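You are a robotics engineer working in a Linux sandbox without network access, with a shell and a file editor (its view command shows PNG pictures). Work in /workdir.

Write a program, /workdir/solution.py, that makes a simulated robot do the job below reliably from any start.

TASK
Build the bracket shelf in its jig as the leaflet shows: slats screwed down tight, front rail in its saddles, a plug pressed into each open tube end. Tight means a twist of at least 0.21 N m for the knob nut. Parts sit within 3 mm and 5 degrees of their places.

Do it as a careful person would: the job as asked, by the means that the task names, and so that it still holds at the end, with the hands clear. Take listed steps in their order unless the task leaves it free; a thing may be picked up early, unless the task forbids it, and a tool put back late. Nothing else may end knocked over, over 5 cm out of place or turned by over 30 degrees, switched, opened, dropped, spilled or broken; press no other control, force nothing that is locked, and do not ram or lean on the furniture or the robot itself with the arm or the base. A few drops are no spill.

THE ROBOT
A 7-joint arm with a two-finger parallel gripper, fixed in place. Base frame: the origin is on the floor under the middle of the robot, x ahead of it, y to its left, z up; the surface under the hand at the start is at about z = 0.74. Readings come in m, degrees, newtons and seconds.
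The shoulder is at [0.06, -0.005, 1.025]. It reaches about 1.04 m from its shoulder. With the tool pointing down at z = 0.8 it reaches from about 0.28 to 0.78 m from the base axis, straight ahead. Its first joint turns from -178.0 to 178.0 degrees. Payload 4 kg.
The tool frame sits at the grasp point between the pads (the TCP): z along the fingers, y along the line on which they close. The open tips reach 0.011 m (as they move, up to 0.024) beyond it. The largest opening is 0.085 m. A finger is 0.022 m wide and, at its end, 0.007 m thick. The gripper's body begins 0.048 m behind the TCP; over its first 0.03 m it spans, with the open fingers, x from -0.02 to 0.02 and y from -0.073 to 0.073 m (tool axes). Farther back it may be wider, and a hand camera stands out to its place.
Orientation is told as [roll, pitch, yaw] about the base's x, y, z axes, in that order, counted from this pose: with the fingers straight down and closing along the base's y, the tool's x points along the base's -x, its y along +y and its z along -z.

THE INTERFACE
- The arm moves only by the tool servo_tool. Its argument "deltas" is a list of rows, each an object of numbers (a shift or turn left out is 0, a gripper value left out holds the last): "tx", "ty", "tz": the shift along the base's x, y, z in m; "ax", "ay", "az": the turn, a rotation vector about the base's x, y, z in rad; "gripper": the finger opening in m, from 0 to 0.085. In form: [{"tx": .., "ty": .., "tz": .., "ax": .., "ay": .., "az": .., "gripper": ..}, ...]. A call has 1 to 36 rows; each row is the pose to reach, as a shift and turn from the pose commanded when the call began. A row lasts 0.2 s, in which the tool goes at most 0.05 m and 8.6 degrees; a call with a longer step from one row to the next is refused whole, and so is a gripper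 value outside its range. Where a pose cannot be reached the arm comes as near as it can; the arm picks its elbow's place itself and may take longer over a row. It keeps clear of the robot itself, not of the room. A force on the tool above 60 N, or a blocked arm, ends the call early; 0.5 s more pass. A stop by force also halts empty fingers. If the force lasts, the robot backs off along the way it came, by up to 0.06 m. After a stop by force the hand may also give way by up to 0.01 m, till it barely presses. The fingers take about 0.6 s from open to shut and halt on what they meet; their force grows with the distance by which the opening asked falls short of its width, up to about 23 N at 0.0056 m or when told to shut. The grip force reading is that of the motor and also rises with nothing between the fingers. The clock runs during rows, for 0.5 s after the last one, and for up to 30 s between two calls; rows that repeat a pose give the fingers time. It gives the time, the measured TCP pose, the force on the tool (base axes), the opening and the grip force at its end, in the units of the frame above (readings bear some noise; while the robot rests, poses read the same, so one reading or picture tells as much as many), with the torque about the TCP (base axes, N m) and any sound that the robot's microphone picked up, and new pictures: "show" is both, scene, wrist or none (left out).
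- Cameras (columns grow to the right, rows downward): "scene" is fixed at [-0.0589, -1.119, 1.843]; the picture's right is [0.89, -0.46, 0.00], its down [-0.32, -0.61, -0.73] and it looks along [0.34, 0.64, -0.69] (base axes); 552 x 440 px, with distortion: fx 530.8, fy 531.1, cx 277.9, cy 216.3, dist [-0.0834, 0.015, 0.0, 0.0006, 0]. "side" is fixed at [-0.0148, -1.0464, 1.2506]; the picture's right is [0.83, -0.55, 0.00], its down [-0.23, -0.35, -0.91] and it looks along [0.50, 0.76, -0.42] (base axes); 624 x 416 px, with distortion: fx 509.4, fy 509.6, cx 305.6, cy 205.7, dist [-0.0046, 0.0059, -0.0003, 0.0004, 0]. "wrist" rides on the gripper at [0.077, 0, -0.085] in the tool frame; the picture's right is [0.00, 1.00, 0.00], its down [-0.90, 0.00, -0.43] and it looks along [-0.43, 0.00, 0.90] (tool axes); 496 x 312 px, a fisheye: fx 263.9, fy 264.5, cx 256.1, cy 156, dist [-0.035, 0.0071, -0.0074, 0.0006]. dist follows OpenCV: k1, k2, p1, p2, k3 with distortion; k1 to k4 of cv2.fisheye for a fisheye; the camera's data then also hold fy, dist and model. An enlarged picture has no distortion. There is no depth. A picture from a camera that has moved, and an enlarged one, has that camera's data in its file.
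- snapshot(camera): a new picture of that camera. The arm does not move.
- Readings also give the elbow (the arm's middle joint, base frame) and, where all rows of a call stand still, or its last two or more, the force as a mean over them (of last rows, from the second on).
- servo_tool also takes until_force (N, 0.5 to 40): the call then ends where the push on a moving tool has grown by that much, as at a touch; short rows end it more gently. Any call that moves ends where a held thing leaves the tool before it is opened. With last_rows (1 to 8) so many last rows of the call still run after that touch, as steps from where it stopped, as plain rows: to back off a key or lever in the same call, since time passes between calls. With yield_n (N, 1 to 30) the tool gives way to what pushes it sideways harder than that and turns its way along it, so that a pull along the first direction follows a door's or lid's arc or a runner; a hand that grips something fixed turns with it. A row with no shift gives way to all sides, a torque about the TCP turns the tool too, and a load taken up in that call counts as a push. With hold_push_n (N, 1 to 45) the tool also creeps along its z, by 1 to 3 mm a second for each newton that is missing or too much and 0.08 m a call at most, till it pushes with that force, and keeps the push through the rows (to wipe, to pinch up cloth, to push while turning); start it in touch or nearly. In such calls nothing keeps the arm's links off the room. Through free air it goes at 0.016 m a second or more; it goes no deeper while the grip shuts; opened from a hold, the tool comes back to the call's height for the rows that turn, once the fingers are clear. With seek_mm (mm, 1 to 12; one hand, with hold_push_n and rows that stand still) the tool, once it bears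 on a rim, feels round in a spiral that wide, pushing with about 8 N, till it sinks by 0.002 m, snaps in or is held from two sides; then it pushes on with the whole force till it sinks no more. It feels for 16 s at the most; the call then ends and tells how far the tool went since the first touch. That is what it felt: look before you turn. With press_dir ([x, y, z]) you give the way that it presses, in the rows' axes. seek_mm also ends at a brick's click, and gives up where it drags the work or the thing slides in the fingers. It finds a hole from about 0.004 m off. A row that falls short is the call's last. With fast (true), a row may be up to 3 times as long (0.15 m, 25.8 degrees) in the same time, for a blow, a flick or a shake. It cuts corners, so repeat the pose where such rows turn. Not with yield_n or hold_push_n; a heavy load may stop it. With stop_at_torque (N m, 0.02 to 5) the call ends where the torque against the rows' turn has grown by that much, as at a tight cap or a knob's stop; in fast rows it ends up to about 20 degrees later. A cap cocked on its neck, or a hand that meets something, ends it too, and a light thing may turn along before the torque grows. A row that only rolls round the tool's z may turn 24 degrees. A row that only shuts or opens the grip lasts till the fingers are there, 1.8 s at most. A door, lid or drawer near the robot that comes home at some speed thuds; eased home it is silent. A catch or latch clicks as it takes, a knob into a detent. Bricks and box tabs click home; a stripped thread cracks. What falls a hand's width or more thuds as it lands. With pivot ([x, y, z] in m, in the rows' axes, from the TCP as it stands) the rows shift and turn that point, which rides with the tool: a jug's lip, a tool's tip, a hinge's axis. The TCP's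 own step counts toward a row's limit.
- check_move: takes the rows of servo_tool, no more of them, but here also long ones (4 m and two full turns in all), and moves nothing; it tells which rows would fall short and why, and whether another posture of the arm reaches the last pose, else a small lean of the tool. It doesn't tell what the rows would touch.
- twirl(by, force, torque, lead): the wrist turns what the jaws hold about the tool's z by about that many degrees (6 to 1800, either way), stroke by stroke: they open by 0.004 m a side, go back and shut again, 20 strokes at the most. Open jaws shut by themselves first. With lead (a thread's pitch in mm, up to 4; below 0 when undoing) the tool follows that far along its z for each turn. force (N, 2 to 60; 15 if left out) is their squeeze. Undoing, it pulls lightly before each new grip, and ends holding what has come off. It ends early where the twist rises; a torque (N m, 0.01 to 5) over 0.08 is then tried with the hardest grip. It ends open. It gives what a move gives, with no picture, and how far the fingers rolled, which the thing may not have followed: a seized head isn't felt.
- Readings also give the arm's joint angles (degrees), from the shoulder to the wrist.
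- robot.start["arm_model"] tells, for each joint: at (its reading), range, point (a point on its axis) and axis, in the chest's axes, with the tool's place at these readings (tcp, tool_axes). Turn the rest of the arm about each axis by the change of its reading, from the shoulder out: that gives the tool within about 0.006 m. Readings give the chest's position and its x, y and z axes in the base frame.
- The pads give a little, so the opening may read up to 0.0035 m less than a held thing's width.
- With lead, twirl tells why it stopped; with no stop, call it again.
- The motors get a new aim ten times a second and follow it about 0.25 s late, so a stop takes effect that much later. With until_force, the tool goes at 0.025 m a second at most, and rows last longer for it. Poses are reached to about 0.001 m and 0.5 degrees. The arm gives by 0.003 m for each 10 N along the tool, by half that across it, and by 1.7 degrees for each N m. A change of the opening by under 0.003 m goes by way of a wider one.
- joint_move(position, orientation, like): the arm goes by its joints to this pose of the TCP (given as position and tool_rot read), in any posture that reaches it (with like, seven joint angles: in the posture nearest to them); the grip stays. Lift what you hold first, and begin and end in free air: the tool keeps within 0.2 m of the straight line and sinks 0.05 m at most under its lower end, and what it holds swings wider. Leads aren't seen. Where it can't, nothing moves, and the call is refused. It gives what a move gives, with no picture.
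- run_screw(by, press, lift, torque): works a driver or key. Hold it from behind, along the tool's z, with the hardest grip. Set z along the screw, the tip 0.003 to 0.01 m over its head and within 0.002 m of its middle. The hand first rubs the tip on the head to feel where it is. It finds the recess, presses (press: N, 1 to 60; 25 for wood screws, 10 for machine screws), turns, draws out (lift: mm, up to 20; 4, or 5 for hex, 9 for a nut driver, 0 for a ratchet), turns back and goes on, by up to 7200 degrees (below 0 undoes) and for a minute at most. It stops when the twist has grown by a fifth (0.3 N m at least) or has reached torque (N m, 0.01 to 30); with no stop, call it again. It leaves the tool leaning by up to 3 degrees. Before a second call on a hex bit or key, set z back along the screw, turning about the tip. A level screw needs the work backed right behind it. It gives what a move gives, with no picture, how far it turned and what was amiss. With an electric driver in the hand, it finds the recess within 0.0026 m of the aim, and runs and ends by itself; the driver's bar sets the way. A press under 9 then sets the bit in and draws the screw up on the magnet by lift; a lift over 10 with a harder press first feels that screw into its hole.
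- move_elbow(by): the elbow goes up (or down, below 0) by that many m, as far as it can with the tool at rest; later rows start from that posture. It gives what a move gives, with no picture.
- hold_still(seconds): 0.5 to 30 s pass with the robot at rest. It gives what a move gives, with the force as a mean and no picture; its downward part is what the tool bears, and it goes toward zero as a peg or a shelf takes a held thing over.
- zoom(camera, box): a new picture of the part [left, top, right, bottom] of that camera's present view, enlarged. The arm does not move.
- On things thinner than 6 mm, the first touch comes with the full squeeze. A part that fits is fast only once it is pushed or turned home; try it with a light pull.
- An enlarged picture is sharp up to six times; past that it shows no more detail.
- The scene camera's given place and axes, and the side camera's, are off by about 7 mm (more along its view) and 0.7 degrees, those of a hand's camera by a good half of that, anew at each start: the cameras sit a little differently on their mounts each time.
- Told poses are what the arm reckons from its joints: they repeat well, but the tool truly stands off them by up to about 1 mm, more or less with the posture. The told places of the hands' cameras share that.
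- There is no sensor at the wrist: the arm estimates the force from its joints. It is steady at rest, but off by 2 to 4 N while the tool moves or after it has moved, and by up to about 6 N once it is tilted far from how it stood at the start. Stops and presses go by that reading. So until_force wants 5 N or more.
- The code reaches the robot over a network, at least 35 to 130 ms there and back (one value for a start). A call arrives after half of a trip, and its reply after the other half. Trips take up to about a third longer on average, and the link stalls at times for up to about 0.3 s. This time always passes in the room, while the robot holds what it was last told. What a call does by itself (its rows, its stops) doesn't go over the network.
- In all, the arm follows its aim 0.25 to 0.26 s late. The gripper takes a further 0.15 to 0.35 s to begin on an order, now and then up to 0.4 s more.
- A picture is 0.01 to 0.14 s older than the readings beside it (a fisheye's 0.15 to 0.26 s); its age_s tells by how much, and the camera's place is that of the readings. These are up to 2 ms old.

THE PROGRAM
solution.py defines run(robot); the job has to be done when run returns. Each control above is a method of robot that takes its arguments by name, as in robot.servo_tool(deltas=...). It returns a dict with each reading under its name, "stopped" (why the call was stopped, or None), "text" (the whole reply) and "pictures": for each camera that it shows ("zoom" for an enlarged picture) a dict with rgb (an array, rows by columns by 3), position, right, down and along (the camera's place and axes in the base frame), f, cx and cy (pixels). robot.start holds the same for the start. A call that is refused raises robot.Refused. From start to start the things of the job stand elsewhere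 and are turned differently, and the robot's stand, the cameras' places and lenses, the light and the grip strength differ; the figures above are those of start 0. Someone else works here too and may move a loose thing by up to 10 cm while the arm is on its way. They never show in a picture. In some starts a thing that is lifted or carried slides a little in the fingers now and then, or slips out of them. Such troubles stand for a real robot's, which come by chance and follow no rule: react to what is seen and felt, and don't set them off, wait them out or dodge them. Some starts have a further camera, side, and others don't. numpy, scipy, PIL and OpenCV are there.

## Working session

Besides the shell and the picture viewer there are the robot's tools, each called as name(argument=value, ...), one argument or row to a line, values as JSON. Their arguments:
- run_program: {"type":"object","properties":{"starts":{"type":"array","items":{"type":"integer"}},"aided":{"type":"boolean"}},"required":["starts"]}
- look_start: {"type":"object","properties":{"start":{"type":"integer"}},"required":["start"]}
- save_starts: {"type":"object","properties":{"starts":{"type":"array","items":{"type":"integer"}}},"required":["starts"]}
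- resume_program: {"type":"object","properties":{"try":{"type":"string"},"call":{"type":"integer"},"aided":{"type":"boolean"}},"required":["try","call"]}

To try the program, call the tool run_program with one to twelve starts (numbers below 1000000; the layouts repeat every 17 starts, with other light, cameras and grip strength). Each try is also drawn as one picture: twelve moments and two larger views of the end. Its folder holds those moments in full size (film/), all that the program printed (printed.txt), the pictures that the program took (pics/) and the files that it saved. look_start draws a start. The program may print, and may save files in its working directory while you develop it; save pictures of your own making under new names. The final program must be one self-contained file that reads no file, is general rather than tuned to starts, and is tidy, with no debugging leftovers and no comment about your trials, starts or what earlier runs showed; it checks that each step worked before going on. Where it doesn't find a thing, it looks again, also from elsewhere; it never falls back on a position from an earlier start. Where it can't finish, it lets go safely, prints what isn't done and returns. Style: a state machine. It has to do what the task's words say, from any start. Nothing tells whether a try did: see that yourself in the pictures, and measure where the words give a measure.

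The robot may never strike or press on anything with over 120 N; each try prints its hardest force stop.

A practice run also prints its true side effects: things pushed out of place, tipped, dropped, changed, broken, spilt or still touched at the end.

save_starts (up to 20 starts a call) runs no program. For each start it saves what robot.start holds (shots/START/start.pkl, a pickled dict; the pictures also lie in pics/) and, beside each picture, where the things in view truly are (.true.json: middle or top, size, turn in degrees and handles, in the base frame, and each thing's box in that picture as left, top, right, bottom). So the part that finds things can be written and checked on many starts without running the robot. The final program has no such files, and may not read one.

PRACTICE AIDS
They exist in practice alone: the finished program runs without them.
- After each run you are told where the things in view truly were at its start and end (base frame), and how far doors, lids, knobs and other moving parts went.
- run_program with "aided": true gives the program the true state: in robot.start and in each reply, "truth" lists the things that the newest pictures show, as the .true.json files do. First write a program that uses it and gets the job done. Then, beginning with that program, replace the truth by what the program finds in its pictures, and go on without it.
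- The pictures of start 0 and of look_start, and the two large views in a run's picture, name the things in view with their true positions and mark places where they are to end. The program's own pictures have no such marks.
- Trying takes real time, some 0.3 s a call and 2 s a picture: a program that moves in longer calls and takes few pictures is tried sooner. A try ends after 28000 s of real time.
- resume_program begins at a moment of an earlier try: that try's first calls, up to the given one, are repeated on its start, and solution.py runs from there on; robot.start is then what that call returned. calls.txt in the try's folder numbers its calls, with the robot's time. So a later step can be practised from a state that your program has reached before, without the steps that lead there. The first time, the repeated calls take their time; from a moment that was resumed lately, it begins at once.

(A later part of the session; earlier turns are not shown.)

run_program(
  starts=[107,96,91,92],
)

```text
start 107: the program ran to its end; ended at 1777 s after 642 calls; force stops 0; side effects: none; picture: runs/061_start107/film.png
truly, at the start (base frame, m): shelf bracket middle [0.48, -0.255, 0.752], turned -175.0 degrees; shelf bracket middle [0.452, -0.386, 0.752], turned 70.0 degrees; pine slat middle [0.415, 0.273, 0.747], turned -1.0 degrees; pine slat middle [0.376, 0.362, 0.747], turned 1.0 degrees; front rail middle [0.463, 0.455, 0.752], turned 3.0 degrees; knob nut middle [0.243, -0.075, 0.75], turned 68.0 degrees; knob nut middle [0.468, -0.247, 0.75], turned -81.0 degrees; knob nut middle [0.387, -0.258, 0.75], turned -93.0 degrees; knob nut middle [0.27, -0.233, 0.75], turned 101.0 degrees; tube plug middle [0.338, 0.576, 0.758],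 turned -90.0 degrees; tube plug middle [0.338, 0.52, 0.758], turned -90.0 degrees; tube plug middle [0.398, 0.576, 0.758], turned -90.0 degrees; tube plug middle [0.398, 0.52, 0.758], turned -90.0 degrees; tube plug middle [0.458, 0.576, 0.758], turned -90.0 degrees; tube plug middle [0.458, 0.52, 0.758], turned -90.0 degrees
truly, at the end (base frame, m): shelf bracket middle [0.405, 0.158, 0.866], turned -90.0 degrees; shelf bracket middle [0.406, -0.061, 0.866], turned -90.0 degrees; pine slat middle [0.463, 0.049, 0.959], turned -90.0 degrees; pine slat middle [0.379, 0.049, 0.959], turned -90.0 degrees; front rail middle [0.314, 0.048, 0.964], turned -90.0 degrees; knob nut middle [0.38, -0.061, 0.977], turned 14.0 degrees; knob nut middle [0.463, 0.158, 0.977], turned -83.0 degrees; knob nut middle [0.463, -0.061, 0.977], turned -46.0 degrees; knob nut middle [0.38, 0.158, 0.977], turned 168.0 degrees; tube plug middle [0.282, 0.158, 0.939], turned 90.0 degrees; tube plug middle [0.518, 0.158, 0.951], turned -91.0 degrees; tube plug middle [0.313, 0.186, 0.964], turned 0.0 degrees; tube plug middle [0.518, -0.061, 0.951], turned -180.0 degrees; tube plug middle [0.314, -0.09, 0.964], turned -180.0 degrees; tube plug middle [0.282, -0.061, 0.939], turned -90.0 degrees

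start 96: the program ran to its end; ended at 1975 s after 763 calls; force stops 0; side effects: none; picture: runs/061_start96/film.png
truly, at the start (base frame, m): shelf bracket middle [0.486, -0.286, 0.752], turned 168.0 degrees; shelf bracket middle [0.415, -0.382, 0.752], turned -6.0 degrees; pine slat middle [0.463, 0.265, 0.747], turned 3.0 degrees; pine slat middle [0.408, 0.353, 0.747], turned -1.0 degrees; front rail middle [0.525, 0.415, 0.752], turned 0.0 degrees; knob nut middle [0.44, -0.119, 0.75], turned -13.0 degrees; knob nut middle [0.503, -0.284, 0.75], turned -114.0 degrees; knob nut middle [0.602, -0.068, 0.75], turned -64.0 degrees; knob nut middle [0.414, -0.265, 0.75], turned -53.0 degrees; tube plug middle [0.338, 0.576, 0.758], turned -90.0 degrees; tube plug middle [0.338, 0.52, 0.758], turned -90.0 degrees; tube plug middle [0.398, 0.576, 0.758], turned -90.0 degrees; tube plug middle [0.398, 0.52, 0.758], turned -90.0 degrees; tube plug middle [0.458, 0.576, 0.758], turned -90.0 degrees; tube plug middle [0.458, 0.52, 0.758], turned -90.0 degrees
truly, at the end (base frame, m): shelf bracket middle [0.405, 0.158, 0.866], turned -90.0 degrees; shelf bracket middle [0.406, -0.062, 0.866], turned -90.0 degrees; pine slat middle [0.464, 0.049, 0.959], turned -89.0 degrees; pine slat middle [0.381, 0.049, 0.959], turned -90.0 degrees; front rail middle [0.314, 0.05, 0.964], turned -90.0 degrees; knob nut middle [0.381, -0.061, 0.977], turned -42.0 degrees; knob nut middle [0.38, 0.158, 0.977], turned -35.0 degrees; knob nut middle [0.463, 0.158, 0.977], turned -77.0 degrees; knob nut middle [0.464, -0.062, 0.977], turned -36.0 degrees; tube plug middle [0.281, 0.159, 0.939], turned 90.0 degrees; tube plug middle [0.518, 0.158, 0.951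], turned -90.0 degrees; tube plug middle [0.313, 0.187, 0.964], turned 0.0 degrees; tube plug middle [0.519, -0.062, 0.951], turned 180.0 degrees; tube plug middle [0.314, -0.088, 0.964], turned -180.0 degrees; tube plug middle [0.282, -0.061, 0.939], turned 90.0 degrees
front left knob nut: the fingers shut to 0 mm on the knob

start 91: the program ran to its end; ended at 1980 s after 743 calls; force stops 0; side effects: none; picture: runs/061_start91/film.png
truly, at the start (base frame, m): shelf bracket middle [0.432, -0.376, 0.752], turned 179.0 degrees; shelf bracket middle [0.398, -0.476, 0.752], turned 60.0 degrees; pine slat middle [0.398, 0.178, 0.747], turned 0.0 degrees; pine slat middle [0.458, 0.277, 0.747], turned -3.0 degrees; front rail middle [0.447, 0.343, 0.752], turned 1.0 degrees; knob nut middle [0.378, -0.401, 0.75], turned -78.0 degrees; knob nut middle [0.452, -0.369, 0.75], turned -59.0 degrees; knob nut middle [0.389, -0.492, 0.75], turned -62.0 degrees; knob nut middle [0.243, -0.296, 0.75], turned 139.0 degrees; tube plug middle [0.338, 0.476, 0.758], turned -90.0 degrees; tube plug middle [0.338, 0.42, 0.758], turned -90.0 degrees; tube plug middle [0.398, 0.476, 0.758], turned -90.0 degrees; tube plug middle [0.398, 0.42, 0.758], turned -90.0 degrees; tube plug middle [0.458, 0.476, 0.758], turned -90.0 degrees; tube plug middle [0.458, 0.42, 0.758], turned -90.0 degrees
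truly, at the end (base frame, m): shelf bracket middle [0.406, 0.058, 0.866], turned -90.0 degrees; shelf bracket middle [0.406, -0.161, 0.866], turned -90.0 degrees; pine slat middle [0.463, -0.051, 0.959], turned -89.0 degrees; pine slat middle [0.381, -0.051, 0.959], turned -89.0 degrees; front rail middle [0.314, -0.051, 0.964], turned -90.0 degrees; knob nut middle [0.464, -0.161, 0.977], turned -77.0 degrees; knob nut middle [0.38, 0.058, 0.977], turned 8.0 degrees; knob nut middle [0.381, -0.161, 0.977], turned -79.0 degrees; knob nut middle [0.463, 0.058, 0.977], turned -137.0 degrees; tube plug middle [0.282, 0.059, 0.939], turned 90.0 degrees; tube plug middle [0.518, 0.058, 0.951], turned 179.0 degrees; tube plug middle [0.282, -0.161, 0.939], turned 90.0 degrees; tube plug middle [0.519, -0.161, 0.951], turned -180.0 degrees; tube plug middle [0.314, -0.189, 0.964], turned -180.0 degrees; tube plug middle [0.314, 0.087, 0.964], turned 0.0 degrees
back right knob nut: the fingers shut to 0 mm on the knob

start 92: the program ran to its end; ended at 2203 s after 858 calls; force stops 0; side effects: none; picture: runs/061_start92/film.png
truly, at the start (base frame, m): shelf bracket middle [0.104, -0.647, 0.752], turned 133.0 degrees; shelf bracket middle [0.057, -0.71, 0.752], turned -48.0 degrees; pine slat middle [0.468, -0.244, 0.747], turned 139.0 degrees; pine slat middle [0.533, -0.177, 0.747], turned -40.0 degrees; front rail middle [0.64, -0.174, 0.752], turned -45.0 degrees; knob nut middle [0.06, -0.455, 0.75], turned -70.0 degrees; knob nut middle [0.128, -0.372, 0.75], turned 69.0 degrees; knob nut middle [0.056, -0.641, 0.75], turned -108.0 degrees; knob nut middle [0.079, -0.706, 0.75], turned -160.0 degrees; tube plug middle [0.646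, 0.027, 0.758], turned -135.0 degrees; tube plug middle [0.607, -0.013, 0.758], turned -135.0 degrees; tube plug middle [0.689, -0.016, 0.758], turned -135.0 degrees; tube plug middle [0.649, -0.055, 0.758], turned -135.0 degrees; tube plug middle [0.731, -0.058, 0.758], turned -135.0 degrees; tube plug middle [0.692, -0.098, 0.758], turned -135.0 degrees
truly, at the end (base frame, m): shelf bracket middle [0.398, -0.317, 0.866], turned -135.0 degrees; shelf bracket middle [0.244, -0.472, 0.866], turned -135.0 degrees; pine slat middle [0.363, -0.436, 0.959], turned 45.0 degrees; pine slat middle [0.304, -0.377, 0.959], turned -135.0 degrees; front rail middle [0.256, -0.33, 0.964], turned -135.0 degrees; knob nut middle [0.284, -0.513, 0.977], turned 87.0 degrees; knob nut middle [0.439, -0.358, 0.977], turned 57.0 degrees; knob nut middle [0.38, -0.299, 0.977], turned -76.0 degrees; knob nut middle [0.226, -0.454, 0.977], turned 167.0 degrees; tube plug middle [0.323, -0.552, 0.951], turned 135.0 degrees; tube plug middle [0.478, -0.397, 0.951], turned -135.0 degrees; tube plug middle [0.156, -0.385, 0.939], turned 45.0 degrees; tube plug middle [0.311, -0.23, 0.939], turned -135.0 degrees; tube plug middle [0.159, -0.427, 0.964], turned -45.0 degrees; tube plug middle [0.353, -0.232, 0.964], turned -45.0 degrees
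back right knob nut: the knob slipped out of the fingers
plug in the rail's right end: the plug slipped out of the fingers
```

run_program(
  starts=[93],
)

```text
start 93: the program ran to its end; ended at 2539 s after 1047 calls; force stops 0; side effects: none; picture: runs/062_start93/film.png
truly, at the start (base frame, m): shelf bracket middle [0.072, -0.633, 0.752], turned 129.0 degrees; shelf bracket middle [-0.03, -0.667, 0.752], turned 20.0 degrees; pine slat middle [0.42, -0.208, 0.747], turned -39.0 degrees; pine slat middle [0.506, -0.155, 0.747], turned -47.0 degrees; front rail middle [0.529, -0.079, 0.752], turned 135.0 degrees; knob nut middle [0.001, -0.514, 0.75], turned -148.0 degrees; knob nut middle [0.172, -0.285, 0.75], turned -92.0 degrees; knob nut middle [0.082, -0.418, 0.75], turned 78.0 degrees; knob nut middle [0.285, -0.599, 0.75], turned -82.0 degrees; tube plug middle [0.611, 0.062, 0.758], turned -135.0 degrees; tube plug middle [0.571, 0.023, 0.758], turned -135.0 degrees; tube plug middle [0.653, 0.02, 0.758], turned -135.0 degrees; tube plug middle [0.614, -0.02, 0.758], turned -135.0 degrees; tube plug middle [0.696, -0.023, 0.758], turned -135.0 degrees; tube plug middle [0.656, -0.062, 0.758], turned -135.0 degrees
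truly, at the end (base frame, m): shelf bracket middle [0.364, -0.281, 0.866], turned -135.0 degrees; shelf bracket middle [0.207, -0.437, 0.866], turned -135.0 degrees; pine slat middle [0.325, -0.399, 0.959], turned -135.0 degrees; pine slat middle [0.269, -0.341, 0.959], turned -135.0 degrees; front rail middle [0.221, -0.294, 0.964], turned 45.0 degrees; knob nut middle [0.345, -0.263, 0.977], turned -109.0 degrees; knob nut middle [0.404, -0.321, 0.977], turned -50.0 degrees; knob nut middle [0.189, -0.419, 0.977], turned 17.0 degrees; knob nut middle [0.248, -0.478, 0.977], turned -105.0 degrees; tube plug middle [0.287, -0.517, 0.951], turned 135.0 degrees; tube plug middle [0.443, -0.36, 0.951], turned 135.0 degrees; tube plug middle [0.12, -0.35, 0.939], turned 45.0 degrees; tube plug middle [0.276, -0.193, 0.939], turned 45.0 degrees; tube plug middle [0.124, -0.391, 0.964], turned 135.0 degrees; tube plug middle [0.318, -0.196, 0.964], turned -45.0 degrees
right bracket: the bracket is no longer where it was seen
right bracket: the bracket has shifted in the fingers
back slat: the slat did not go down into its place
```

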